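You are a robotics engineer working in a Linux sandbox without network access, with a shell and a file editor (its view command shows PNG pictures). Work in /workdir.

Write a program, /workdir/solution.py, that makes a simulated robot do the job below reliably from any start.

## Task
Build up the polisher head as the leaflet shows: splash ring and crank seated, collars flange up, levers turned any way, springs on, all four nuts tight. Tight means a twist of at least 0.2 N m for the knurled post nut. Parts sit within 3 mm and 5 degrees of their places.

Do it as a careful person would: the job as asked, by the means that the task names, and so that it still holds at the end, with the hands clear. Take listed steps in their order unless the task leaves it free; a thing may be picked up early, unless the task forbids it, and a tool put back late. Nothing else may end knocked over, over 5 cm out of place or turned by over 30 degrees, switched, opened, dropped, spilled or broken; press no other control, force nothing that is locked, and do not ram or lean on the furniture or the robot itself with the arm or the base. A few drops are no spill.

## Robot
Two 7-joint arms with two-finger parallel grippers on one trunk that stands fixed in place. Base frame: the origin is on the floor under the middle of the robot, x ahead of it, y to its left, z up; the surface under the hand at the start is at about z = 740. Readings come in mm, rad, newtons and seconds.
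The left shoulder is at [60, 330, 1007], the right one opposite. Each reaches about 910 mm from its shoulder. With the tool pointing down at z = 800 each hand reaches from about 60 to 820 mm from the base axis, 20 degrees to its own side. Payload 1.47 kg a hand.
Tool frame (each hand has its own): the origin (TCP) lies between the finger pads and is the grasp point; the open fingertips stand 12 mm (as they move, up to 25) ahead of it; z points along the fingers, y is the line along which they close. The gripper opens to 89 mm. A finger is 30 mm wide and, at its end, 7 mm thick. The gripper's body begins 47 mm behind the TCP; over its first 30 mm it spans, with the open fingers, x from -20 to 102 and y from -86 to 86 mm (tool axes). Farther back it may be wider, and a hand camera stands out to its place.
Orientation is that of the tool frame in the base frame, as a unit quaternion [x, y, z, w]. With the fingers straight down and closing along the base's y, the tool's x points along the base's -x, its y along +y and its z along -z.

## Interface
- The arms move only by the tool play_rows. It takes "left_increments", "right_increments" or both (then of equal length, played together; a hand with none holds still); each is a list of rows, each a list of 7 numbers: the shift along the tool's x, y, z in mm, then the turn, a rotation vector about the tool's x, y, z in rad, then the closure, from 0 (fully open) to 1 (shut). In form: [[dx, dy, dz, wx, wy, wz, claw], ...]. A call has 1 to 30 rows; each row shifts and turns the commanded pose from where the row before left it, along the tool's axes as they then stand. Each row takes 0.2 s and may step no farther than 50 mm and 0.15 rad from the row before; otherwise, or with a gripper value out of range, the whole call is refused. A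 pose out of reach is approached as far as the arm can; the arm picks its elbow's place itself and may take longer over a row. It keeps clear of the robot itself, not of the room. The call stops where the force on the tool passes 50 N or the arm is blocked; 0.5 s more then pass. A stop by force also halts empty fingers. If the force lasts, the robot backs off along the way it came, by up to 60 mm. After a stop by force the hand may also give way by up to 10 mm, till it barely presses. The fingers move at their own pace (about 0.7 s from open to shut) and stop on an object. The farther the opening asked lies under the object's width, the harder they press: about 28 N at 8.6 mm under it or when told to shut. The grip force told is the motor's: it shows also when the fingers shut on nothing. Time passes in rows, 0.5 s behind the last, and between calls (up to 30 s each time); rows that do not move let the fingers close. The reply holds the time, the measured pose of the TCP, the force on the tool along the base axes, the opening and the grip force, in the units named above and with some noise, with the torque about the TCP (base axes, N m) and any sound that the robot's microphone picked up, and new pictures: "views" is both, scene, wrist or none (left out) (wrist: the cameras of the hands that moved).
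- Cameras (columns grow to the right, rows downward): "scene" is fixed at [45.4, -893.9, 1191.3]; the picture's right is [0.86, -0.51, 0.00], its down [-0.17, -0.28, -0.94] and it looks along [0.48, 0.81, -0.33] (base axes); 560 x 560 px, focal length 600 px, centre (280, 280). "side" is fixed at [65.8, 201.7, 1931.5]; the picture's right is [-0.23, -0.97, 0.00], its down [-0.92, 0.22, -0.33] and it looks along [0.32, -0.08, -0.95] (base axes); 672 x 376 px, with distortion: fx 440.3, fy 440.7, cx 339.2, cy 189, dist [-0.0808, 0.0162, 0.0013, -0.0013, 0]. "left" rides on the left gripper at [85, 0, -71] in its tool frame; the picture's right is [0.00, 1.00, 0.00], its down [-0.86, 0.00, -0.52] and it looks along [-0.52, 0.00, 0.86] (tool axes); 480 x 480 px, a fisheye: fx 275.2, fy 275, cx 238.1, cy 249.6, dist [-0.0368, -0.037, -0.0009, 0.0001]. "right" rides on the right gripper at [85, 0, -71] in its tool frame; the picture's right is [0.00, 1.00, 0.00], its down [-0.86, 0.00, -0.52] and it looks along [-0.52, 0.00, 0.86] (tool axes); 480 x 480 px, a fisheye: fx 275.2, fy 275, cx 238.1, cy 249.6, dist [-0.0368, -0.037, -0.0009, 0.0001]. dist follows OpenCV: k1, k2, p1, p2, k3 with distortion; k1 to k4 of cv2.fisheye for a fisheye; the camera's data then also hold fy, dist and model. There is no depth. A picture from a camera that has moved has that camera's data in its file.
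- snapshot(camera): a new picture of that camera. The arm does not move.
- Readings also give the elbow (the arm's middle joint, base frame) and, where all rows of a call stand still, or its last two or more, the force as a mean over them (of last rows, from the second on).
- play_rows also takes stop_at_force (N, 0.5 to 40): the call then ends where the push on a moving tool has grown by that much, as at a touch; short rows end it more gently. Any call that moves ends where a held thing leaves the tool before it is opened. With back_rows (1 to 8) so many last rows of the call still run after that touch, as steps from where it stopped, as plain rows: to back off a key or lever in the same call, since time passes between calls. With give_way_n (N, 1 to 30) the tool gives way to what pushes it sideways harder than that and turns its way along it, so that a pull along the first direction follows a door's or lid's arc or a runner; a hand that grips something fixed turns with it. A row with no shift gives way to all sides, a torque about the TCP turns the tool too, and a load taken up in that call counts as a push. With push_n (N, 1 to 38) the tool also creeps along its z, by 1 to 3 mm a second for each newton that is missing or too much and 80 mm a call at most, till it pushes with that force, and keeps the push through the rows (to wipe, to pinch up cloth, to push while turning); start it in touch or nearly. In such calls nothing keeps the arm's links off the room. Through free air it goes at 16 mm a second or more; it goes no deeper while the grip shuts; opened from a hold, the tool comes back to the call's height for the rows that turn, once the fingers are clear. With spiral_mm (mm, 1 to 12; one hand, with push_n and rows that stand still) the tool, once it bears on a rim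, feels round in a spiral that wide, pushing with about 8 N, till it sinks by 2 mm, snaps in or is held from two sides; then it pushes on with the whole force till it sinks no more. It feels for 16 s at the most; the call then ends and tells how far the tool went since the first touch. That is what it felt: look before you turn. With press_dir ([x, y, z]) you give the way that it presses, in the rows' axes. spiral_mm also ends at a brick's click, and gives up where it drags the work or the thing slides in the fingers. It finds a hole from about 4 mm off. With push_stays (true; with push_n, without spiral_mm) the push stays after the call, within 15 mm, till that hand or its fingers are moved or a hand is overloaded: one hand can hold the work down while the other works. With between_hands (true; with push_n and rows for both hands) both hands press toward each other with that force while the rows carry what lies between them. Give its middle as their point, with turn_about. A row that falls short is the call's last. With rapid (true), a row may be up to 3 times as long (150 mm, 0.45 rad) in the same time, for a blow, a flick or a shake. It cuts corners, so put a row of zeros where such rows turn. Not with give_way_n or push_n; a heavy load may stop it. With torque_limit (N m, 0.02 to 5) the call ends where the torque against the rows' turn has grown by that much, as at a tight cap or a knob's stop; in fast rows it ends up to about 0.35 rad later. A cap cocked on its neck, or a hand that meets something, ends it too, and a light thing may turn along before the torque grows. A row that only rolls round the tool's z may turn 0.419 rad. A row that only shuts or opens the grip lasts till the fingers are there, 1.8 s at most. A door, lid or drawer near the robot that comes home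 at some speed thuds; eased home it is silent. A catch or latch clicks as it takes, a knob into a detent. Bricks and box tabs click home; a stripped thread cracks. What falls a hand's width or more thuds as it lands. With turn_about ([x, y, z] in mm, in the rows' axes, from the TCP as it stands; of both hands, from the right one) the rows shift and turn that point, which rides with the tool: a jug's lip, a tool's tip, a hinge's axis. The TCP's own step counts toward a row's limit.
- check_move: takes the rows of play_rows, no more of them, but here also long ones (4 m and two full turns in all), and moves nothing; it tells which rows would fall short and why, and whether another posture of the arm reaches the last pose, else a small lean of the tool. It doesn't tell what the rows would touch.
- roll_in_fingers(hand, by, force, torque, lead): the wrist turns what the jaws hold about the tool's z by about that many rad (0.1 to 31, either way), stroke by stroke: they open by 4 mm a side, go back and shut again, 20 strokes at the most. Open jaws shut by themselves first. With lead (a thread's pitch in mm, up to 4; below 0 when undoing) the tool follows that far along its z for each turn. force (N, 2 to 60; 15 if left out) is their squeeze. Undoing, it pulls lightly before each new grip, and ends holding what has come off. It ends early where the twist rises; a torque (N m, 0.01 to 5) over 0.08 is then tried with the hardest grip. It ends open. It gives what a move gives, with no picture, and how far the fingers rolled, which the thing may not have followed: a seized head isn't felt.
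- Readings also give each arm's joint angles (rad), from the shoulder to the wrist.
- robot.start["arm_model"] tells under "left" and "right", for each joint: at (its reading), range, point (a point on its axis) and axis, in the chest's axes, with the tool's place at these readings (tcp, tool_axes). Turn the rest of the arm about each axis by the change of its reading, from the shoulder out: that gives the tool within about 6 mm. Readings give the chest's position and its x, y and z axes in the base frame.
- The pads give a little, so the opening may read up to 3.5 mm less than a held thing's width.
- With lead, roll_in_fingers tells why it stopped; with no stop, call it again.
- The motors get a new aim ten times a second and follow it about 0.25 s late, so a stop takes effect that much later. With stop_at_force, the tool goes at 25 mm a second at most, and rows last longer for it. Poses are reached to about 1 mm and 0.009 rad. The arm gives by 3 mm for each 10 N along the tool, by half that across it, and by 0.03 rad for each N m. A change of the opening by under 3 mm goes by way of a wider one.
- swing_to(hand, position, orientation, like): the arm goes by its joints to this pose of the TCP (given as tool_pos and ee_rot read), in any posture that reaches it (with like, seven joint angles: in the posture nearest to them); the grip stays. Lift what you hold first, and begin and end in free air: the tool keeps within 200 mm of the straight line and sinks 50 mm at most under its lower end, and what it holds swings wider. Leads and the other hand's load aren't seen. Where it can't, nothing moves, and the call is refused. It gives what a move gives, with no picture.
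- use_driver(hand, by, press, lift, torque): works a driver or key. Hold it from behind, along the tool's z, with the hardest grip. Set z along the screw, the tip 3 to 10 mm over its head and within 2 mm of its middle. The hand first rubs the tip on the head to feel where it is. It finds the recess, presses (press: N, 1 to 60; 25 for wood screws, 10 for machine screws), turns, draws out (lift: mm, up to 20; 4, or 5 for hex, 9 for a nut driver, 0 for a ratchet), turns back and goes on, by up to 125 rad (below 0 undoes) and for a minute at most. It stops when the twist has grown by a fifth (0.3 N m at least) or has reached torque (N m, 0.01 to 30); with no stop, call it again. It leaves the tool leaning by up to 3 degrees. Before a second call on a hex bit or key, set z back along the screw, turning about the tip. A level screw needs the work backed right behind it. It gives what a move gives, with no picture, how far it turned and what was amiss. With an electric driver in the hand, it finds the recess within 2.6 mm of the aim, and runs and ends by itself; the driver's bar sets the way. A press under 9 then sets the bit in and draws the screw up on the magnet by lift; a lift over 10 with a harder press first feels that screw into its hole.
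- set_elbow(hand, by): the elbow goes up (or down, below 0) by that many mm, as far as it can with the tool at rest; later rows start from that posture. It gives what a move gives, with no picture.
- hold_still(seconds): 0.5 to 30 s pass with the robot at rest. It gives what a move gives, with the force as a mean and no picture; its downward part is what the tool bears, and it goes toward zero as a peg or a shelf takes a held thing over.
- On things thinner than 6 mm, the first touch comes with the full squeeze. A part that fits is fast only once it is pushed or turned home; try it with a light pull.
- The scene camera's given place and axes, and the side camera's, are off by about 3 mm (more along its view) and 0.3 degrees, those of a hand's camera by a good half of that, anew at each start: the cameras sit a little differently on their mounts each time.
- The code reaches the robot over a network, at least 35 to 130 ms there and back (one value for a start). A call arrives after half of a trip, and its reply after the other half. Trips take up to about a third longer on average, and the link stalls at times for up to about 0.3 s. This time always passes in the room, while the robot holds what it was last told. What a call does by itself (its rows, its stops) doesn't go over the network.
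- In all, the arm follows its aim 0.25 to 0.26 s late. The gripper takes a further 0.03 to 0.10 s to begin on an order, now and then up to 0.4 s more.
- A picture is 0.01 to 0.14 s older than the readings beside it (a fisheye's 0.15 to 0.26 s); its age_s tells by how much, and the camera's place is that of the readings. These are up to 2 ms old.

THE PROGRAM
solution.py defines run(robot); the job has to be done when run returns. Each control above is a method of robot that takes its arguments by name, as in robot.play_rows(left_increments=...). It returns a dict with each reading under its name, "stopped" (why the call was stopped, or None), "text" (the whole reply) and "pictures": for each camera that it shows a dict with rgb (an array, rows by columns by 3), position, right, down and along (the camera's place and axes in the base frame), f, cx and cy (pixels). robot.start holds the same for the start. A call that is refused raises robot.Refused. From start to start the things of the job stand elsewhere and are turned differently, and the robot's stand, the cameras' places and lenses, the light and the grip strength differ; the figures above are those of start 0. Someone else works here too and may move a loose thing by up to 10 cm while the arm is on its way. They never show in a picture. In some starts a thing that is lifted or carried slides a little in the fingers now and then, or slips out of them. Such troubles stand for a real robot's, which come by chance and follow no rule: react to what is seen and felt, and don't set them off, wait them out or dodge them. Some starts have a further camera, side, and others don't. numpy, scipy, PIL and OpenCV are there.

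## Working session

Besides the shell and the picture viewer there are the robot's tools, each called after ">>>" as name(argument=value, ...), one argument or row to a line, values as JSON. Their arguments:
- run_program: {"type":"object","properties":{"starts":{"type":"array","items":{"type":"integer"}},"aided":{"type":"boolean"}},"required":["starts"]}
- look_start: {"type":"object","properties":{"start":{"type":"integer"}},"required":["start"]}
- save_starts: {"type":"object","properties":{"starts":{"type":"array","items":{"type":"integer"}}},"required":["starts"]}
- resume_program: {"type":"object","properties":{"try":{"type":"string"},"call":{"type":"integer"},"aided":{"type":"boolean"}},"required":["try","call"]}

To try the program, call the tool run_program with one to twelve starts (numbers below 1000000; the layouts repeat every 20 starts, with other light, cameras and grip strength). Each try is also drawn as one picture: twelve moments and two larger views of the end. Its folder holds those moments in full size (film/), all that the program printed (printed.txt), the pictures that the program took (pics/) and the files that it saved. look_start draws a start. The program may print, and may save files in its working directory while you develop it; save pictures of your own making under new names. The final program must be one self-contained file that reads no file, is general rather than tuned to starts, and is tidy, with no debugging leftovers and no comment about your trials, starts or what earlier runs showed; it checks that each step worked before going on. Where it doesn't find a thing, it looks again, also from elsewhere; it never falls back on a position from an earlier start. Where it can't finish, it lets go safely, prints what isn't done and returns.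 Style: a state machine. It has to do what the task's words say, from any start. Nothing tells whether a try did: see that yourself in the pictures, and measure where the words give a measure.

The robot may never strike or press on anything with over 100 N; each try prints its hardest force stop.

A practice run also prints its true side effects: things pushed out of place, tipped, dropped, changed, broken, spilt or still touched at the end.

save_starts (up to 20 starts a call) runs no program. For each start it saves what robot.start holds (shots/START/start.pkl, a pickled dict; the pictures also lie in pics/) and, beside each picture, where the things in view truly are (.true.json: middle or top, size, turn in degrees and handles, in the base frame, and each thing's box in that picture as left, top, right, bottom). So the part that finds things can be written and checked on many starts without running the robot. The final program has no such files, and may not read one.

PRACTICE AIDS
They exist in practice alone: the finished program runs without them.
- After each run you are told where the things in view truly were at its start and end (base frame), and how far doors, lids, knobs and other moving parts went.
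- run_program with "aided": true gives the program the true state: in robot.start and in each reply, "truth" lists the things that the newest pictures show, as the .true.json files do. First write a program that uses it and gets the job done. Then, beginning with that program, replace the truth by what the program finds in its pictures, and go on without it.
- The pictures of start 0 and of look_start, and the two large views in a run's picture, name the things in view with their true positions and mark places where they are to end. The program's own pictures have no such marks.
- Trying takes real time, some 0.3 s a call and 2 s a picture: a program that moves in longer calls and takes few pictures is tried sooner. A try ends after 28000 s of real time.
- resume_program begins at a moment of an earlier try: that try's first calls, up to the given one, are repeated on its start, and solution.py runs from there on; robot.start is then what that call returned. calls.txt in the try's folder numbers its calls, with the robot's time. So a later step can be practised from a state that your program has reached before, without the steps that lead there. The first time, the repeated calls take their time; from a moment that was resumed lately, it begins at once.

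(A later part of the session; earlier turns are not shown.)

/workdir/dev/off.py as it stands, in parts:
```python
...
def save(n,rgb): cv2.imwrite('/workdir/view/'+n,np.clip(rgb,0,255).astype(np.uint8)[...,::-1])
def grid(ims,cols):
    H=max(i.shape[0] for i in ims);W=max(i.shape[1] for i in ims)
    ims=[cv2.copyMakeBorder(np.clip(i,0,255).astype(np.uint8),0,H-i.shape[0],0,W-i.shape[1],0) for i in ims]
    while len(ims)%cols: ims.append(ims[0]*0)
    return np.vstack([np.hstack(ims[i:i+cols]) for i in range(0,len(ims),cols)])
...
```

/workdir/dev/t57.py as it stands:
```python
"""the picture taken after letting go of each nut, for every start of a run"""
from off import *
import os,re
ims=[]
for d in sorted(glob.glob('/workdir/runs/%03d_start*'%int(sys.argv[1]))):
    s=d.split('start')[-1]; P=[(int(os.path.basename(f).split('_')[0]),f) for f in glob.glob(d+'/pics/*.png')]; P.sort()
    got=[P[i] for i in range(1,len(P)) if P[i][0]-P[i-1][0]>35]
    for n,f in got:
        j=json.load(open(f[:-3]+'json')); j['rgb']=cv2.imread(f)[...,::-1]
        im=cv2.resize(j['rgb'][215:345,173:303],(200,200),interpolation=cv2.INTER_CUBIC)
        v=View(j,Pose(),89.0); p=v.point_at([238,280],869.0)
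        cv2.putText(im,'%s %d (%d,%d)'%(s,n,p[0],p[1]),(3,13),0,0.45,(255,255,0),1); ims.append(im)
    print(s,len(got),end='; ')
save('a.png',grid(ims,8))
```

>>> run_program(
  starts=[232,233,234,235,236,237,238,239,241,244,250,261],
)

```text
start 232: the program ran to its end; ended at 1069 s after 501 calls; force stops 0; side effects: none; picture: runs/034_start232/film.png
truly, at the start (base frame, mm): splash ring middle [508.0, 375.0, 748.0], turned 84.0 degrees; orbit crank middle [289.0, 321.0, 753.0], turned -61.0 degrees; post collar middle [247.0, 175.0, 755.0], turned -129.0 degrees; loose clamp lever middle [574.0, -81.0, 751.0], turned -99.0 degrees; pressure spring middle [257.0, -94.0, 749.0], turned 67.0 degrees; post collar middle [266.0, 43.0, 755.0], turned -129.0 degrees; loose clamp lever middle [484.0, -394.0, 751.0], turned -150.0 degrees; pressure spring middle [381.0, -185.0, 749.0], turned -7.0 degrees; post collar middle [336.0, 434.0, 755.0], turned 16.0 degrees; loose clamp lever middle [248.0, -369.0, 751.0], turned -97.0 degrees; pressure spring middle [602.0, -262.0, 749.0], turned 109.0 degrees; post collar middle [281.0, 509.0, 755.0], turned 19.0 degrees; loose clamp lever middle [427.0, -26.0, 754.0], turned -128.0 degrees; pressure spring middle [313.0, -206.0, 749.0], turned -101.0 degrees; knurled post nut middle [332.0, -46.0, 748.0], turned 99.0 degrees; knurled post nut middle [341.0, -122.0, 748.0], turned 161.0 degrees
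truly, at the end (base frame, mm): splash ring middle [421.0, 119.0, 794.0], turned 54.0 degrees; orbit crank middle [422.0, 120.0, 805.0], turned -91.0 degrees; post collar middle [516.0, 214.0, 801.0], turned -111.0 degrees; loose clamp lever middle [502.0, 34.0, 828.0], turned 135.0 degrees; pressure spring middle [517.0, 26.0, 844.0], turned 51.0 degrees; post collar middle [328.0, 214.0, 801.0], turned -99.0 degrees; loose clamp lever middle [337.0, 39.0, 828.0], turned 44.0 degrees; pressure spring middle [328.0, 25.0, 844.0], turned 23.0 degrees; post collar middle [516.0, 26.0, 801.0], turned -44.0 degrees; loose clamp lever middle [341.0, 205.0, 828.0], turned -47.0 degrees; pressure spring middle [516.0, 214.0, 844.0], turned 174.0 degrees; post collar middle [328.0, 26.0, 801.0], turned -71.0 degrees; loose clamp lever middle [507.0, 200.0, 828.0], turned -136.0 degrees; pressure spring middle [327.0, 214.0, 844.0], turned -71.0 degrees; knurled post nut middle [516.0, 214.0, 861.0], turned 123.0 degrees; knurled post nut middle [328.0, 26.0, 861.0], turned 135.0 degrees
the splash ring is in place
the crank is in place
the collar is in place
the collar is in place
the collar is in place
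the collar is in place
the lever is set down for another grip
the lever is in place
the lever is in place
the lever is in place
the lever is in place
the spring is in place
the spring is in place
the spring is in place
the spring is set down for another grip
the spring is in place
the nut is in place
the nut is in place
the nut is in place
the nut is in place
the polisher head is built up

start 233: the program ran to its end; ended at 1023 s after 474 calls; force stops 0; side effects: none; picture: runs/034_start233/film.png
truly, at the start (base frame, mm): splash ring middle [503.0, 364.0, 748.0], turned -4.0 degrees; orbit crank middle [361.0, 564.0, 753.0], turned -118.0 degrees; post collar middle [256.0, 37.0, 755.0], turned -142.0 degrees; loose clamp lever middle [250.0, -127.0, 751.0], turned 71.0 degrees; pressure spring middle [648.0, -159.0, 749.0], turned -168.0 degrees; post collar middle [366.0, 384.0, 755.0], turned -45.0 degrees; loose clamp lever middle [283.0, -267.0, 751.0], turned -111.0 degrees; pressure spring middle [269.0, 109.0, 749.0], turned 16.0 degrees; post collar middle [303.0, 398.0, 755.0], turned 144.0 degrees; loose clamp lever middle [521.0, -127.0, 754.0], turned 76.0 degrees; pressure spring middle [409.0, -333.0, 749.0], turned -89.0 degrees; post collar middle [268.0, 213.0, 755.0], turned 44.0 degrees; loose clamp lever middle [465.0, -256.0, 763.0], turned 1.0 degrees; pressure spring middle [383.0, -33.0, 749.0], turned -59.0 degrees; knurled post nut middle [316.0, -88.0, 748.0], turned 55.0 degrees; knurled post nut middle [389.0, -157.0, 748.0], turned -3.0 degrees
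truly, at the end (base frame, mm): splash ring middle [422.0, 119.0, 794.0], turned -35.0 degrees; orbit crank middle [422.0, 120.0, 805.0], turned -91.0 degrees; post collar middle [328.0, 214.0, 801.0], turned -112.0 degrees; loose clamp lever middle [502.0, 35.0, 828.0], turned 134.0 degrees; pressure spring middle [516.0, 26.0, 844.0], turned -153.0 degrees; post collar middle [516.0, 26.0, 801.0], turned -91.0 degrees; loose clamp lever middle [342.0, 205.0, 828.0], turned -44.0 degrees; pressure spring middle [516.0, 214.0, 844.0], turned 45.0 degrees; post collar middle [328.0, 26.0, 801.0], turned 79.0 degrees; loose clamp lever middle [337.0, 40.0, 828.0], turned 45.0 degrees; pressure spring middle [328.0, 26.0, 844.0], turned -29.0 degrees; post collar middle [516.0, 214.0, 801.0], turned 59.0 degrees; loose clamp lever middle [508.0, 200.0, 828.0], turned -134.0 degrees; pressure spring middle [327.0, 214.0, 844.0], turned -29.0 degrees; knurled post nut middle [516.0, 26.0, 861.0], turned 29.0 degrees; knurled post nut middle [516.0, 214.0, 861.0], turned 17.0 degrees
the splash ring is in place
the crank is in place
the collar is in place
the collar is in place
the collar is in place
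the collar is in place
the lever is in place
the lever is in place
the lever is in place
the lever is set down for another grip
the lever is in place
the spring is in place
the spring is in place
the spring is in place
the spring is in place
the nut is in place
the nut is in place
the nut is in place
the nut is in place
the polisher head is built up

start 234: the program ran to its end; ended at 1122 s after 514 calls; force stops 0; side effects: none; picture: runs/034_start234/film.png
truly, at the start (base frame, mm): splash ring middle [555.0, 313.0, 748.0], turned -96.0 degrees; orbit crank middle [669.0, 488.0, 753.0], turned -112.0 degrees; post collar middle [367.0, 229.0, 755.0], turned -13.0 degrees; loose clamp lever middle [656.0, -98.0, 751.0], turned -23.0 degrees; pressure spring middle [332.0, 32.0, 749.0], turned -68.0 degrees; post collar middle [393.0, 469.0, 755.0], turned 132.0 degrees; loose clamp lever middle [478.0, -116.0, 751.0], turned -173.0 degrees; pressure spring middle [367.0, -110.0, 749.0], turned 20.0 degrees; post collar middle [480.0, 496.0, 755.0], turned -145.0 degrees; loose clamp lever middle [699.0, -193.0, 751.0], turned 113.0 degrees; pressure spring middle [454.0, -345.0, 749.0], turned -115.0 degrees; post collar middle [552.0, 608.0, 755.0], turned -97.0 degrees; loose clamp lever middle [673.0, -355.0, 751.0], turned -149.0 degrees; pressure spring middle [416.0, -213.0, 749.0], turned -44.0 degrees; knurled post nut middle [347.0, -56.0, 748.0], turned -16.0 degrees; knurled post nut middle [351.0, 112.0, 748.0], turned 16.0 degrees
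truly, at the end (base frame, mm): splash ring middle [522.0, 69.0, 794.0], turned -125.0 degrees; orbit crank middle [522.0, 70.0, 805.0], turned -91.0 degrees; post collar middle [428.0, -24.0, 801.0], turned -43.0 degrees; loose clamp lever middle [603.0, -15.0, 828.0], turned 134.0 degrees; pressure spring middle [428.0, 164.0, 844.0], turned -38.0 degrees; post collar middle [616.0, 164.0, 801.0], turned 89.0 degrees; loose clamp lever middle [607.0, 150.0, 828.0], turned -135.0 degrees; pressure spring middle [616.0, 164.0, 844.0], turned 64.0 degrees; post collar middle [616.0, -25.0, 801.0], turned 155.0 degrees; loose clamp lever middle [442.0, 156.0, 828.0], turned -42.0 degrees; pressure spring middle [616.0, -25.0, 844.0], turned -71.0 degrees; post collar middle [428.0, 164.0, 801.0], turned -162.0 degrees; loose clamp lever middle [433.0, -9.0, 828.0], turned 59.0 degrees; pressure spring middle [428.0, -25.0, 844.0], turned -9.0 degrees; knurled post nut middle [616.0, 164.0, 861.0], turned -11.0 degrees; knurled post nut middle [428.0, -24.0, 861.0], turned -27.0 degrees
carry: the left hand did not get to its aim: stopped in row 8 (left hand): the held thing left the tool; the commanded pose is now the measured one
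the splash ring is in place
the crank is in place
the collar is in place
the collar is in place
the collar is in place
the collar is in place
the lever is in place
the lever is in place
the lever is in place
the lever is in place
the spring is in place
the spring is in place
carry: the right hand did not get to its aim: stopped in row 13 (right hand): the held thing left the tool; the commanded pose is now the measured one
the spring is in place
the spring is in place
the nut is in place
the nut is in place
the nut is in place
the nut is in place
the polisher head is built up

start 235: the program ran to its end; ended at 1070 s after 500 calls; force stops 0; side effects: none; picture: runs/034_start235/film.png
truly, at the start (base frame, mm): splash ring middle [453.0, 218.0, 748.0], turned -98.0 degrees; orbit crank middle [547.0, 488.0, 753.0], turned -26.0 degrees; post collar middle [496.0, 377.0, 755.0], turned 120.0 degrees; loose clamp lever middle [592.0, -282.0, 751.0], turned -139.0 degrees; pressure spring middle [530.0, -190.0, 749.0], turned 61.0 degrees; post collar middle [329.0, 362.0, 755.0], turned 118.0 degrees; loose clamp lever middle [488.0, -342.0, 763.0], turned -50.0 degrees; pressure spring middle [312.0, -299.0, 749.0], turned -56.0 degrees; post collar middle [291.0, 187.0, 755.0], turned 107.0 degrees; loose clamp lever middle [322.0, -456.0, 751.0], turned -81.0 degrees; pressure spring middle [257.0, -339.0, 749.0], turned 36.0 degrees; post collar middle [383.0, 419.0, 755.0], turned 91.0 degrees; loose clamp lever middle [483.0, -492.0, 754.0], turned -28.0 degrees; pressure spring middle [250.0, -432.0, 749.0], turned 83.0 degrees; knurled post nut middle [268.0, -218.0, 748.0], turned -14.0 degrees; knurled post nut middle [423.0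, -432.0, 748.0], turned -94.0 degrees
truly, at the end (base frame, mm): splash ring middle [421.0, -30.0, 794.0], turned -126.0 degrees; orbit crank middle [422.0, -30.0, 805.0], turned -90.0 degrees; post collar middle [516.0, 64.0, 801.0], turned 97.0 degrees; loose clamp lever middle [508.0, 50.0, 828.0], turned -134.0 degrees; pressure spring middle [516.0, -125.0, 844.0], turned 61.0 degrees; post collar middle [516.0, -124.0, 801.0], turned 66.0 degrees; loose clamp lever middle [502.0, -117.0, 828.0], turned 140.0 degrees; pressure spring middle [516.0, 64.0, 844.0], turned -26.0 degrees; post collar middle [328.0, 64.0, 801.0], turned 91.0 degrees; loose clamp lever middle [342.0, -117.0, 828.0], turned 16.0 degrees; pressure spring middle [327.0, 64.0, 844.0], turned 95.0 degrees; post collar middle [328.0, -124.0, 801.0], turned 16.0 degrees; loose clamp lever middle [341.0, 55.0, 828.0], turned -46.0 degrees; pressure spring middle [327.0, -125.0, 844.0], turned 143.0 degrees; knurled post nut middle [516.0, -124.0, 861.0], turned -36.0 degrees; knurled post nut middle [516.0, 64.0, 861.0], turned -55.0 degrees
the splash ring is in place
the crank is in place
the collar is in place
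the collar is in place
the collar is in place
the collar is in place
the lever is in place
the lever is in place
the lever is in place
the lever is set down for another grip
the lever is in place
the spring is in place
the spring is in place
the spring is in place
the spring is set down for another grip
the spring is in place
the nut is in place
the nut is in place
the nut is in place
a nut is not where it was
the nut is in place
the polisher head is built up

start 236: the program ran to its end; ended at 1062 s after 498 calls; force stops 0; side effects: none; picture: runs/034_start236/film.png
truly, at the start (base frame, mm): splash ring middle [602.0, 266.0, 748.0], turned -91.0 degrees; orbit crank middle [677.0, 430.0, 753.0], turned -102.0 degrees; post collar middle [448.0, 267.0, 755.0], turned -40.0 degrees; loose clamp lever middle [356.0, -230.0, 751.0], turned -162.0 degrees; pressure spring middle [299.0, 29.0, 749.0], turned -180.0 degrees; post collar middle [308.0, -45.0, 755.0], turned 153.0 degrees; loose clamp lever middle [658.0, -268.0, 751.0], turned -120.0 degrees; pressure spring middle [647.0, -109.0, 749.0], turned 2.0 degrees; post collar middle [334.0, 194.0, 755.0], turned 113.0 degrees; loose clamp lever middle [466.0, -155.0, 751.0], turned 44.0 degrees; pressure spring middle [424.0, -468.0, 749.0], turned -27.0 degrees; post collar middle [536.0, 398.0, 755.0], turned -88.0 degrees; loose clamp lever middle [563.0, -488.0, 751.0], turned 131.0 degrees; pressure spring middle [327.0, -406.0, 749.0], turned -79.0 degrees; knurled post nut middle [349.0, -338.0, 748.0], turned -153.0 degrees; knurled post nut middle [289.0, -149.0, 748.0], turned 159.0 degrees
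truly, at the end (base frame, mm): splash ring middle [472.0, 19.0, 794.0], turned -121.0 degrees; orbit crank middle [472.0, 20.0, 805.0], turned -88.0 degrees; post collar middle [566.0, 113.0, 801.0], turned -55.0 degrees; loose clamp lever middle [382.0, -59.0, 828.0], turned 61.0 degrees; pressure spring middle [378.0, -75.0, 844.0], turned 165.0 degrees; post collar middle [378.0, 114.0, 801.0], turned -172.0 degrees; loose clamp lever middle [557.0, 100.0, 828.0], turned -135.0 degrees; pressure spring middle [566.0, 114.0, 844.0], turned 15.0 degrees; post collar middle [378.0, -74.0, 801.0], turned 83.0 degrees; loose clamp lever middle [389.0, 102.0, 828.0], turned -61.0 degrees; pressure spring middle [378.0, 114.0, 844.0], turned 41.0 degrees; post collar middle [566.0, -74.0, 801.0], turned -142.0 degrees; loose clamp lever middle [552.0, -65.0, 828.0], turned 134.0 degrees; pressure spring middle [566.0, -75.0, 844.0], turned -33.0 degrees; knurled post nut middle [566.0, -74.0, 861.0], turned -145.0 degrees; knurled post nut middle [378.0, 114.0, 861.0], turned 150.0 degrees
the splash ring is in place
a crank is not where it was
the crank is in place
the collar is in place
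the collar is in place
the collar is in place
the collar is in place
the lever is in place
the lever is in place
the lever is in place
the lever is in place
the spring is in place
the spring is in place
the spring is in place
the spring is in place
the nut is in place
the nut is in place
carry: the right hand did not get to its aim: stopped in row 15 (right hand): the held thing left the tool; the commanded pose is now the measured one
the nut is in place
the nut is in place
the polisher head is built up

start 237: the program ran to its end; ended at 1149 s after 549 calls; force stops 0; side effects: none; picture: runs/034_start237/film.png
truly, at the start (base frame, mm): splash ring middle [513.0, 338.0, 748.0], turned -16.0 degrees; orbit crank middle [278.0, 562.0, 753.0], turned 63.0 degrees; post collar middle [347.0, 386.0, 755.0], turned 120.0 degrees; loose clamp lever middle [583.0, -215.0, 751.0], turned 100.0 degrees; pressure spring middle [594.0, -93.0, 749.0], turned -70.0 degrees; post collar middle [293.0, 287.0, 755.0], turned -39.0 degrees; loose clamp lever middle [670.0, -263.0, 751.0], turned 68.0 degrees; pressure spring middle [430.0, -226.0, 749.0], turned 55.0 degrees; post collar middle [254.0, 429.0, 755.0], turned -176.0 degrees; loose clamp lever middle [397.0, -310.0, 751.0], turned -91.0 degrees; pressure spring middle [295.0, -76.0, 749.0], turned -47.0 degrees; post collar middle [256.0, 213.0, 755.0], turned -123.0 degrees; loose clamp lever middle [344.0, -397.0, 751.0], turned -87.0 degrees; pressure spring middle [350.0, -201.0, 749.0], turned -88.0 degrees; knurled post nut middle [417.0, -163.0, 748.0], turned -75.0 degrees; knurled post nut middle [427.0, -104.0, 748.0], turned 28.0 degrees
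truly, at the end (base frame, mm): splash ring middle [423.0, 69.0, 794.0], turned -45.0 degrees; orbit crank middle [422.0, 70.0, 805.0], turned -88.0 degrees; post collar middle [328.0, 164.0, 801.0], turned 75.0 degrees; loose clamp lever middle [501.0, -18.0, 828.0], turned 144.0 degrees; pressure spring middle [516.0, -25.0, 844.0], turned -54.0 degrees; post collar middle [516.0, -24.0, 801.0], turned -64.0 degrees; loose clamp lever middle [342.0, 155.0, 828.0], turned -45.0 degrees; pressure spring middle [327.0, 164.0, 844.0], turned 100.0 degrees; post collar middle [328.0, -24.0, 801.0], turned 106.0 degrees; loose clamp lever middle [507.0, 151.0, 828.0], turned -137.0 degrees; pressure spring middle [327.0, -24.0, 844.0], turned -43.0 degrees; post collar middle [516.0, 164.0, 801.0], turned -113.0 degrees; loose clamp lever middle [342.0, -17.0, 828.0], turned 14.0 degrees; pressure spring middle [516.0, 164.0, 844.0], turned -59.0 degrees; knurled post nut middle [328.0, -24.0, 861.0], turned -81.0 degrees; knurled post nut middle [328.0, 164.0, 861.0], turned -177.0 degrees
the splash ring is in place
carry: the left hand did not get to its aim: stopped in row 13 (left hand): the held thing left the tool; the commanded pose is now the measured one
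the crank is in place
the collar is in place
the collar is in place
the collar is in place
the collar is in place
the lever is in place
the lever is in place
the lever is in place
the lever is in place
the spring is set down for another grip
the spring is in place
the spring is in place
the spring is in place
the spring is in place
the nut is in place
the nut is in place
the nut is in place
the nut is in place
the polisher head is built up

start 238: the program ran to its end; ended at 1040 s after 498 calls; force stops 0; side effects: none; picture: runs/034_start238/film.png
truly, at the start (base frame, mm): splash ring middle [558.0, 311.0, 748.0], turned 0.0 degrees; orbit crank middle [618.0, 472.0, 753.0], turned -154.0 degrees; post collar middle [245.0, 454.0, 755.0], turned 44.0 degrees; loose clamp lever middle [247.0, 36.0, 751.0], turned 69.0 degrees; pressure spring middle [506.0, -467.0, 749.0], turned 32.0 degrees; post collar middle [252.0, 167.0, 755.0], turned 45.0 degrees; loose clamp lever middle [494.0, -232.0, 764.0], turned -2.0 degrees; pressure spring middle [280.0, -390.0, 749.0], turned 80.0 degrees; post collar middle [412.0, 284.0, 755.0], turned 172.0 degrees; loose clamp lever middle [493.0, -301.0, 764.0], turned 2.0 degrees; pressure spring middle [580.0, -413.0, 749.0], turned 101.0 degrees; post collar middle [337.0, 386.0, 755.0], turned -37.0 degrees; loose clamp lever middle [374.0, -256.0, 751.0], turned 99.0 degrees; pressure spring middle [571.0, -170.0, 749.0], turned -111.0 degrees; knurled post nut middle [361.0, -138.0, 748.0], turned 29.0 degrees; knurled post nut middle [242.0, -238.0, 748.0], turned -119.0 degrees
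truly, at the end (base frame, mm): splash ring middle [421.0, 20.0, 794.0], turned -31.0 degrees; orbit crank middle [422.0, 20.0, 805.0], turned -88.0 degrees; post collar middle [328.0, -74.0, 801.0], turned -47.0 degrees; loose clamp lever middle [337.0, -61.0, 828.0], turned 43.0 degrees; pressure spring middle [328.0, 114.0, 844.0], turned 104.0 degrees; post collar middle [516.0, 113.0, 801.0], turned 61.0 degrees; loose clamp lever middle [515.0, 98.0, 828.0], turned -104.0 degrees; pressure spring middle [327.0, -75.0, 844.0], turned 139.0 degrees; post collar middle [516.0, -74.0, 801.0], turned 141.0 degrees; loose clamp lever middle [502.0, -67.0, 828.0], turned 138.0 degrees; pressure spring middle [516.0, -75.0, 844.0], turned 144.0 degrees; post collar middle [328.0, 113.0, 801.0], turned -82.0 degrees; loose clamp lever middle [342.0, 105.0, 828.0], turned -44.0 degrees; pressure spring middle [516.0, 114.0, 844.0], turned -81.0 degrees; knurled post nut middle [328.0, 114.0, 861.0], turned 31.0 degrees; knurled post nut middle [328.0, -74.0, 861.0], turned -150.0 degrees
the splash ring is in place
the crank is in place
the collar is in place
the collar is in place
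the collar is in place
the collar is in place
the lever is in place
the lever is in place
the lever is in place
the lever is in place
the spring is in place
the spring is in place
the spring is in place
the spring is in place
the nut is in place
the nut is in place
the nut is in place
the nut is set down for another grip
the nut is in place
the polisher head is built up

start 239: the program ran to its end; ended at 1177 s after 521 calls; force stops 0; side effects: none; picture: runs/034_start239/film.png
truly, at the start (base frame, mm): splash ring middle [458.0, 285.0, 748.0], turned 89.0 degrees; orbit crank middle [415.0, 457.0, 753.0], turned -35.0 degrees; post collar middle [341.0, 152.0, 755.0], turned 168.0 degrees; loose clamp lever middle [577.0, -264.0, 751.0], turned -84.0 degrees; pressure spring middle [320.0, 54.0, 749.0], turned 21.0 degrees; post collar middle [300.0, -73.0, 755.0], turned -138.0 degrees; loose clamp lever middle [639.0, -538.0, 751.0], turned -111.0 degrees; pressure spring middle [281.0, -319.0, 749.0], turned -111.0 degrees; post collar middle [287.0, 224.0, 755.0], turned 104.0 degrees; loose clamp lever middle [313.0, -463.0, 751.0], turned 51.0 degrees; pressure spring middle [655.0, -372.0, 749.0], turned 125.0 degrees; post collar middle [312.0, 342.0, 755.0], turned -50.0 degrees; loose clamp lever middle [442.0, -390.0, 751.0], turned -3.0 degrees; pressure spring middle [327.0, -349.0, 749.0], turned -66.0 degrees; knurled post nut middle [415.0, -236.0, 748.0], turned 78.0 degrees; knurled post nut middle [407.0, -177.0, 748.0], turned -92.0 degrees
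truly, at the end (base frame, mm): splash ring middle [473.0, -30.0, 794.0], turned 43.0 degrees; orbit crank middle [472.0, -30.0, 805.0], turned -91.0 degrees; post collar middle [378.0, -124.0, 801.0], turned 144.0 degrees; loose clamp lever middle [392.0, 55.0, 828.0], turned -46.0 degrees; pressure spring middle [378.0, 64.0, 844.0], turned 39.0 degrees; post collar middle [378.0, 64.0, 801.0], turned -147.0 degrees; loose clamp lever middle [384.0, -109.0, 828.0], turned 54.0 degrees; pressure spring middle [567.0, -124.0, 844.0], turned -97.0 degrees; post collar middle [566.0, -124.0, 801.0], turned 91.0 degrees; loose clamp lever middle [552.0, -115.0, 828.0], turned 135.0 degrees; pressure spring middle [566.0, 64.0, 844.0], turned 171.0 degrees; post collar middle [566.0, 64.0, 801.0], turned -78.0 degrees; loose clamp lever middle [561.0, 49.0, 828.0], turned -120.0 degrees; pressure spring middle [378.0, -125.0, 844.0], turned -35.0 degrees; knurled post nut middle [378.0, -124.0, 861.0], turned 70.0 degrees; knurled post nut middle [378.0, 64.0, 861.0], turned -143.0 degrees
the splash ring is in place
the crank is in place
the collar is in place
the collar is in place
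the collar is in place
the collar is in place
the lever is set down for another grip
the lever is in place
the lever is in place
the lever is in place
the lever is in place
the spring is in place
the spring is in place
the spring is in place
the spring is set down for another grip
the spring is in place
the nut is in place
the nut is set down for another grip
the nut is in place
the nut is in place
the nut is in place
the polisher head is built up

start 241: the program ran to its end; ended at 1168 s after 547 calls; force stops 0; side effects: none; picture: runs/034_start241/film.png
truly, at the start (base frame, mm): splash ring middle [590.0, 277.0, 748.0], turned -92.0 degrees; orbit crank middle [418.0, 444.0, 753.0], turned 144.0 degrees; post collar middle [402.0, 341.0, 755.0], turned -157.0 degrees; loose clamp lever middle [691.0, -248.0, 751.0], turned 25.0 degrees; pressure spring middle [369.0, -219.0, 749.0], turned 88.0 degrees; post collar middle [597.0, 475.0, 755.0], turned 34.0 degrees; loose clamp lever middle [352.0, -36.0, 751.0], turned -81.0 degrees; pressure spring middle [354.0, -117.0, 749.0], turned 60.0 degrees; post collar middle [372.0, 219.0, 755.0], turned -5.0 degrees; loose clamp lever middle [486.0, -414.0, 751.0], turned 21.0 degrees; pressure spring middle [681.0, -28.0, 749.0], turned 16.0 degrees; post collar middle [464.0, 267.0, 755.0], turned -85.0 degrees; loose clamp lever middle [498.0, -311.0, 751.0], turned 155.0 degrees; pressure spring middle [453.0, -235.0, 749.0], turned -108.0 degrees; knurled post nut middle [375.0, -411.0, 748.0], turned 61.0 degrees; knurled post nut middle [368.0, 90.0, 748.0], turned -79.0 degrees
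truly, at the end (base frame, mm): splash ring middle [521.0, 20.0, 794.0], turned -117.0 degrees; orbit crank middle [522.0, 20.0, 805.0], turned -88.0 degrees; post collar middle [616.0, -74.0, 801.0], turned 157.0 degrees; loose clamp lever middle [442.0, 105.0, 828.0], turned -44.0 degrees; pressure spring middle [428.0, 114.0, 844.0], turned 118.0 degrees; post collar middle [428.0, 114.0, 801.0], turned -18.0 degrees; loose clamp lever middle [603.0, -65.0, 828.0], turned 133.0 degrees; pressure spring middle [616.0, 114.0, 844.0], turned 90.0 degrees; post collar middle [428.0, -74.0, 801.0], turned -34.0 degrees; loose clamp lever middle [607.0, 100.0, 828.0], turned -135.0 degrees; pressure spring middle [428.0, -75.0, 844.0], turned 6.0 degrees; post collar middle [616.0, 114.0, 801.0], turned -99.0 degrees; loose clamp lever middle [433.0, -59.0, 828.0], turned 60.0 degrees; pressure spring middle [617.0, -74.0, 844.0], turned -95.0 degrees; knurled post nut middle [428.0, -74.0, 861.0], turned 80.0 degrees; knurled post nut middle [616.0, 114.0, 861.0], turned -81.0 degrees
carry: the left hand did not get to its aim: stopped in row 10 (left hand): the held thing left the tool; the commanded pose is now the measured one
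the splash ring is in place
the crank is in place
the collar is in place
the collar is in place
the collar is in place
the collar is in place
the lever is in place
the lever is in place
the lever is in place
the lever is set down for another grip
the lever is in place
the spring is in place
the spring is in place
the spring is in place
the spring is in place
carry: the left hand did not get to its aim: stopped in row 7 (left hand): the held thing left the tool; the commanded pose is now the measured one
the nut is set down for another grip
the nut is in place
the nut is in place
the nut is in place
the nut is in place
the polisher head is built up

start 244: the program ran to its end; ended at 1087 s after 496 calls; force stops 0; side effects: none; picture: runs/034_start244/film.png
truly, at the start (base frame, mm): splash ring middle [699.0, 220.0, 748.0], turned -66.0 degrees; orbit crank middle [640.0, 453.0, 753.0], turned -51.0 degrees; post collar middle [369.0, 19.0, 755.0], turned -98.0 degrees; loose clamp lever middle [675.0, -356.0, 751.0], turned 38.0 degrees; pressure spring middle [415.0, -216.0, 749.0], turned 109.0 degrees; post collar middle [386.0, 128.0, 755.0], turned -103.0 degrees; loose clamp lever middle [647.0, -225.0, 751.0], turned 70.0 degrees; pressure spring middle [392.0, -468.0, 749.0], turned -19.0 degrees; post collar middle [390.0, 335.0, 755.0], turned -2.0 degrees; loose clamp lever middle [594.0, -515.0, 751.0], turned 61.0 degrees; pressure spring middle [684.0, -512.0, 749.0], turned -40.0 degrees; post collar middle [490.0, 210.0, 755.0], turned -27.0 degrees; loose clamp lever middle [385.0, -352.0, 751.0], turned -102.0 degrees; pressure spring middle [494.0, -231.0, 749.0], turned 122.0 degrees; knurled post nut middle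 [372.0, -220.0, 748.0], turned -174.0 degrees; knurled post nut middle [365.0, -114.0, 748.0], turned -6.0 degrees
truly, at the end (base frame, mm): splash ring middle [523.0, -30.0, 794.0], turned -25.0 degrees; orbit crank middle [522.0, -30.0, 805.0], turned -90.0 degrees; post collar middle [616.0, -124.0, 801.0], turned -129.0 degrees; loose clamp lever middle [607.0, 50.0, 828.0], turned -135.0 degrees; pressure spring middle [427.0, 64.0, 844.0], turned 139.0 degrees; post collar middle [616.0, 64.0, 801.0], turned -103.0 degrees; loose clamp lever middle [602.0, -116.0, 828.0], turned 135.0 degrees; pressure spring middle [428.0, -125.0, 844.0], turned 24.0 degrees; post collar middle [428.0, 64.0, 801.0], turned -33.0 degrees; loose clamp lever middle [441.0, 55.0, 828.0], turned -46.0 degrees; pressure spring middle [616.0, 64.0, 844.0], turned 4.0 degrees; post collar middle [428.0, -124.0, 801.0], turned -59.0 degrees; loose clamp lever middle [431.0, -108.0, 828.0], turned 69.0 degrees; pressure spring middle [617.0, -124.0, 844.0], turned 124.0 degrees; knurled post nut middle [428.0, -124.0, 861.0], turned 176.0 degrees; knurled post nut middle [428.0, 64.0, 861.0], turned -25.0 degrees
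the splash ring is in place
the crank is in place
a collar is not where it seemed to be
the collar is in place
the collar is in place
the collar is in place
the collar is in place
the lever is in place
the lever is in place
the lever is in place
the lever is in place
the spring is in place
the spring is in place
the spring is in place
the spring is in place
the nut is in place
the nut is in place
grasp: the nut slipped
a nut is not where it was
the nut is in place
the nut is in place
the polisher head is built up

start 250: the program ran to its end; ended at 1303 s after 563 calls; force stops 0; side effects: none; picture: runs/034_start250/film.png
truly, at the start (base frame, mm): splash ring middle [496.0, 218.0, 748.0], turned -101.0 degrees; orbit crank middle [303.0, 302.0, 753.0], turned -98.0 degrees; post collar middle [262.0, 112.0, 755.0], turned -45.0 degrees; loose clamp lever middle [566.0, -456.0, 751.0], turned -27.0 degrees; pressure spring middle [587.0, -85.0, 749.0], turned -142.0 degrees; post collar middle [268.0, -32.0, 755.0], turned -114.0 degrees; loose clamp lever middle [410.0, -276.0, 754.0], turned -126.0 degrees; pressure spring middle [581.0, -300.0, 749.0], turned 115.0 degrees; post collar middle [251.0, 212.0, 755.0], turned 74.0 degrees; loose clamp lever middle [500.0, -190.0, 760.0], turned -173.0 degrees; pressure spring middle [513.0, -302.0, 749.0], turned 15.0 degrees; post collar middle [605.0, 420.0, 755.0], turned 129.0 degrees; loose clamp lever middle [258.0, -486.0, 751.0], turned -91.0 degrees; pressure spring middle [371.0, -477.0, 749.0], turned -101.0 degrees; knurled post nut middle [430.0, -383.0, 748.0], turned -14.0 degrees; knurled post nut middle [309.0, -239.0, 748.0], turned 56.0 degrees
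truly, at the end (base frame, mm): splash ring middle [422.0, -29.0, 794.0], turned -116.0 degrees; orbit crank middle [422.0, -30.0, 805.0], turned -92.0 degrees; post collar middle [516.0, -124.0, 801.0], turned -36.0 degrees; loose clamp lever middle [502.0, -117.0, 828.0], turned 141.0 degrees; pressure spring middle [328.0, 64.0, 844.0], turned -113.0 degrees; post collar middle [328.0, 64.0, 801.0], turned -114.0 degrees; loose clamp lever middle [331.0, -108.0, 828.0], turned 66.0 degrees; pressure spring middle [517.0, 64.0, 844.0], turned 145.0 degrees; post collar middle [516.0, 64.0, 801.0], turned 76.0 degrees; loose clamp lever middle [341.0, 55.0, 828.0], turned -46.0 degrees; pressure spring middle [328.0, -125.0, 844.0], turned 43.0 degrees; post collar middle [328.0, -124.0, 801.0], turned 72.0 degrees; loose clamp lever middle [507.0, 50.0, 828.0], turned -136.0 degrees; pressure spring middle [517.0, -124.0, 844.0], turned -55.0 degrees; knurled post nut middle [328.0, 64.0, 861.0], turned 24.0 degrees; knurled post nut middle [328.0, -124.0, 861.0], turned 48.0 degrees
the splash ring is in place
the crank is in place
the collar is in place
a collar is not where it was
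the collar is in place
the collar is in place
the collar is in place
the lever is set down for another grip
a lever is not where it seemed to be
the lever is set down for another grip
the lever is in place
the lever is in place
the lever is in place
the lever is in place
the spring is set down for another grip
the spring is in place
the spring is in place
the spring is in place
the spring is in place
the nut is in place
the nut is in place
the nut is in place
the nut is in place
the polisher head is built up

start 261: the program ran to its end; ended at 1103 s after 524 calls; force stops 0; side effects: none; picture: runs/034_start261/film.png
truly, at the start (base frame, mm): splash ring middle [590.0, 277.0, 748.0], turned -92.0 degrees; orbit crank middle [418.0, 444.0, 753.0], turned 144.0 degrees; post collar middle [402.0, 341.0, 755.0], turned -157.0 degrees; loose clamp lever middle [691.0, -248.0, 751.0], turned 25.0 degrees; pressure spring middle [369.0, -219.0, 749.0], turned 88.0 degrees; post collar middle [597.0, 475.0, 755.0], turned 34.0 degrees; loose clamp lever middle [352.0, -36.0, 751.0], turned -81.0 degrees; pressure spring middle [354.0, -117.0, 749.0], turned 60.0 degrees; post collar middle [372.0, 219.0, 755.0], turned -5.0 degrees; loose clamp lever middle [486.0, -414.0, 751.0], turned 21.0 degrees; pressure spring middle [681.0, -28.0, 749.0], turned 16.0 degrees; post collar middle [464.0, 267.0, 755.0], turned -85.0 degrees; loose clamp lever middle [498.0, -311.0, 751.0], turned 155.0 degrees; pressure spring middle [453.0, -235.0, 749.0], turned -108.0 degrees; knurled post nut middle [375.0, -411.0, 748.0], turned 61.0 degrees; knurled post nut middle [368.0, 90.0, 748.0], turned -79.0 degrees
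truly, at the end (base frame, mm): splash ring middle [523.0, 20.0, 794.0], turned -121.0 degrees; orbit crank middle [522.0, 20.0, 805.0], turned -88.0 degrees; post collar middle [616.0, -75.0, 801.0], turned 156.0 degrees; loose clamp lever middle [442.0, 105.0, 828.0], turned -45.0 degrees; pressure spring middle [428.0, 114.0, 844.0], turned 117.0 degrees; post collar middle [428.0, 114.0, 801.0], turned -18.0 degrees; loose clamp lever middle [603.0, -64.0, 828.0], turned 131.0 degrees; pressure spring middle [616.0, 114.0, 844.0], turned 90.0 degrees; post collar middle [428.0, -74.0, 801.0], turned -34.0 degrees; loose clamp lever middle [607.0, 100.0, 828.0], turned -134.0 degrees; pressure spring middle [428.0, -75.0, 844.0], turned 28.0 degrees; post collar middle [616.0, 114.0, 801.0], turned -99.0 degrees; loose clamp lever middle [433.0, -59.0, 828.0], turned 60.0 degrees; pressure spring middle [616.0, -74.0, 844.0], turned -94.0 degrees; knurled post nut middle [428.0, -74.0, 861.0], turned 82.0 degrees; knurled post nut middle [616.0, 114.0, 861.0], turned -69.0 degrees
the splash ring is in place
the crank is in place
the collar is in place
the collar is in place
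the collar is in place
the collar is in place
the lever is in place
the lever is in place
the lever is in place
carry: the right hand did not get to its aim: stopped in row 8 (right hand): the held thing left the tool; the commanded pose is now the measured one
the lever is set down for another grip
the lever is in place
the spring is in place
the spring is in place
the spring is in place
the spring is in place
the nut is set down for another grip
the nut is in place
the nut is in place
the nut is in place
the nut is in place
the polisher head is built up
```

```bash
cd /workdir; cmp solution.py runs/034_start232/solution.py && echo "solution.py is the one that ran"
for d in runs/034_start*; do echo "${d#*start} slips $(grep -cE 'left the tool|slipped' $d/printed.txt) rolls $(grep -c roll_in $d/calls.txt) $(tail -1 $d/printed.txt)"; done
cd dev; python3 t57.py 34; cp ../view/a.png ../view/nuts34.png
python3 - <<'EOF'
from off import *
ims=[]
for d in sorted(glob.glob('/workdir/runs/034_start*')):
    im=cv2.imread(sorted(glob.glob(d+'/film/*.png'))[-1])[...,::-1][60:400,120:520].copy()
    cv2.putText(im,d[-3:],(3,15),0,0.6,(255,255,0),2); ims.append(im)
save('end34.png',grid(ims,4))
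EOF
```

```text
solution.py is the one that ran
232 slips 0 rolls 8 the polisher head is built up
233 slips 0 rolls 8 the polisher head is built up
234 slips 2 rolls 7 the polisher head is built up
235 slips 0 rolls 8 the polisher head is built up
236 slips 1 rolls 8 the polisher head is built up
237 slips 1 rolls 8 the polisher head is built up
238 slips 0 rolls 9 the polisher head is built up
239 slips 0 rolls 8 the polisher head is built up
241 slips 2 rolls 9 the polisher head is built up
244 slips 1 rolls 8 the polisher head is built up
250 slips 0 rolls 9 the polisher head is built up
261 slips 1 rolls 8 the polisher head is built up
232 4; 233 4; 234 4; 235 4; 236 4; 237 4; 238 4; 239 4; 241 4; 244 4; 250 4; 261 4; 
```

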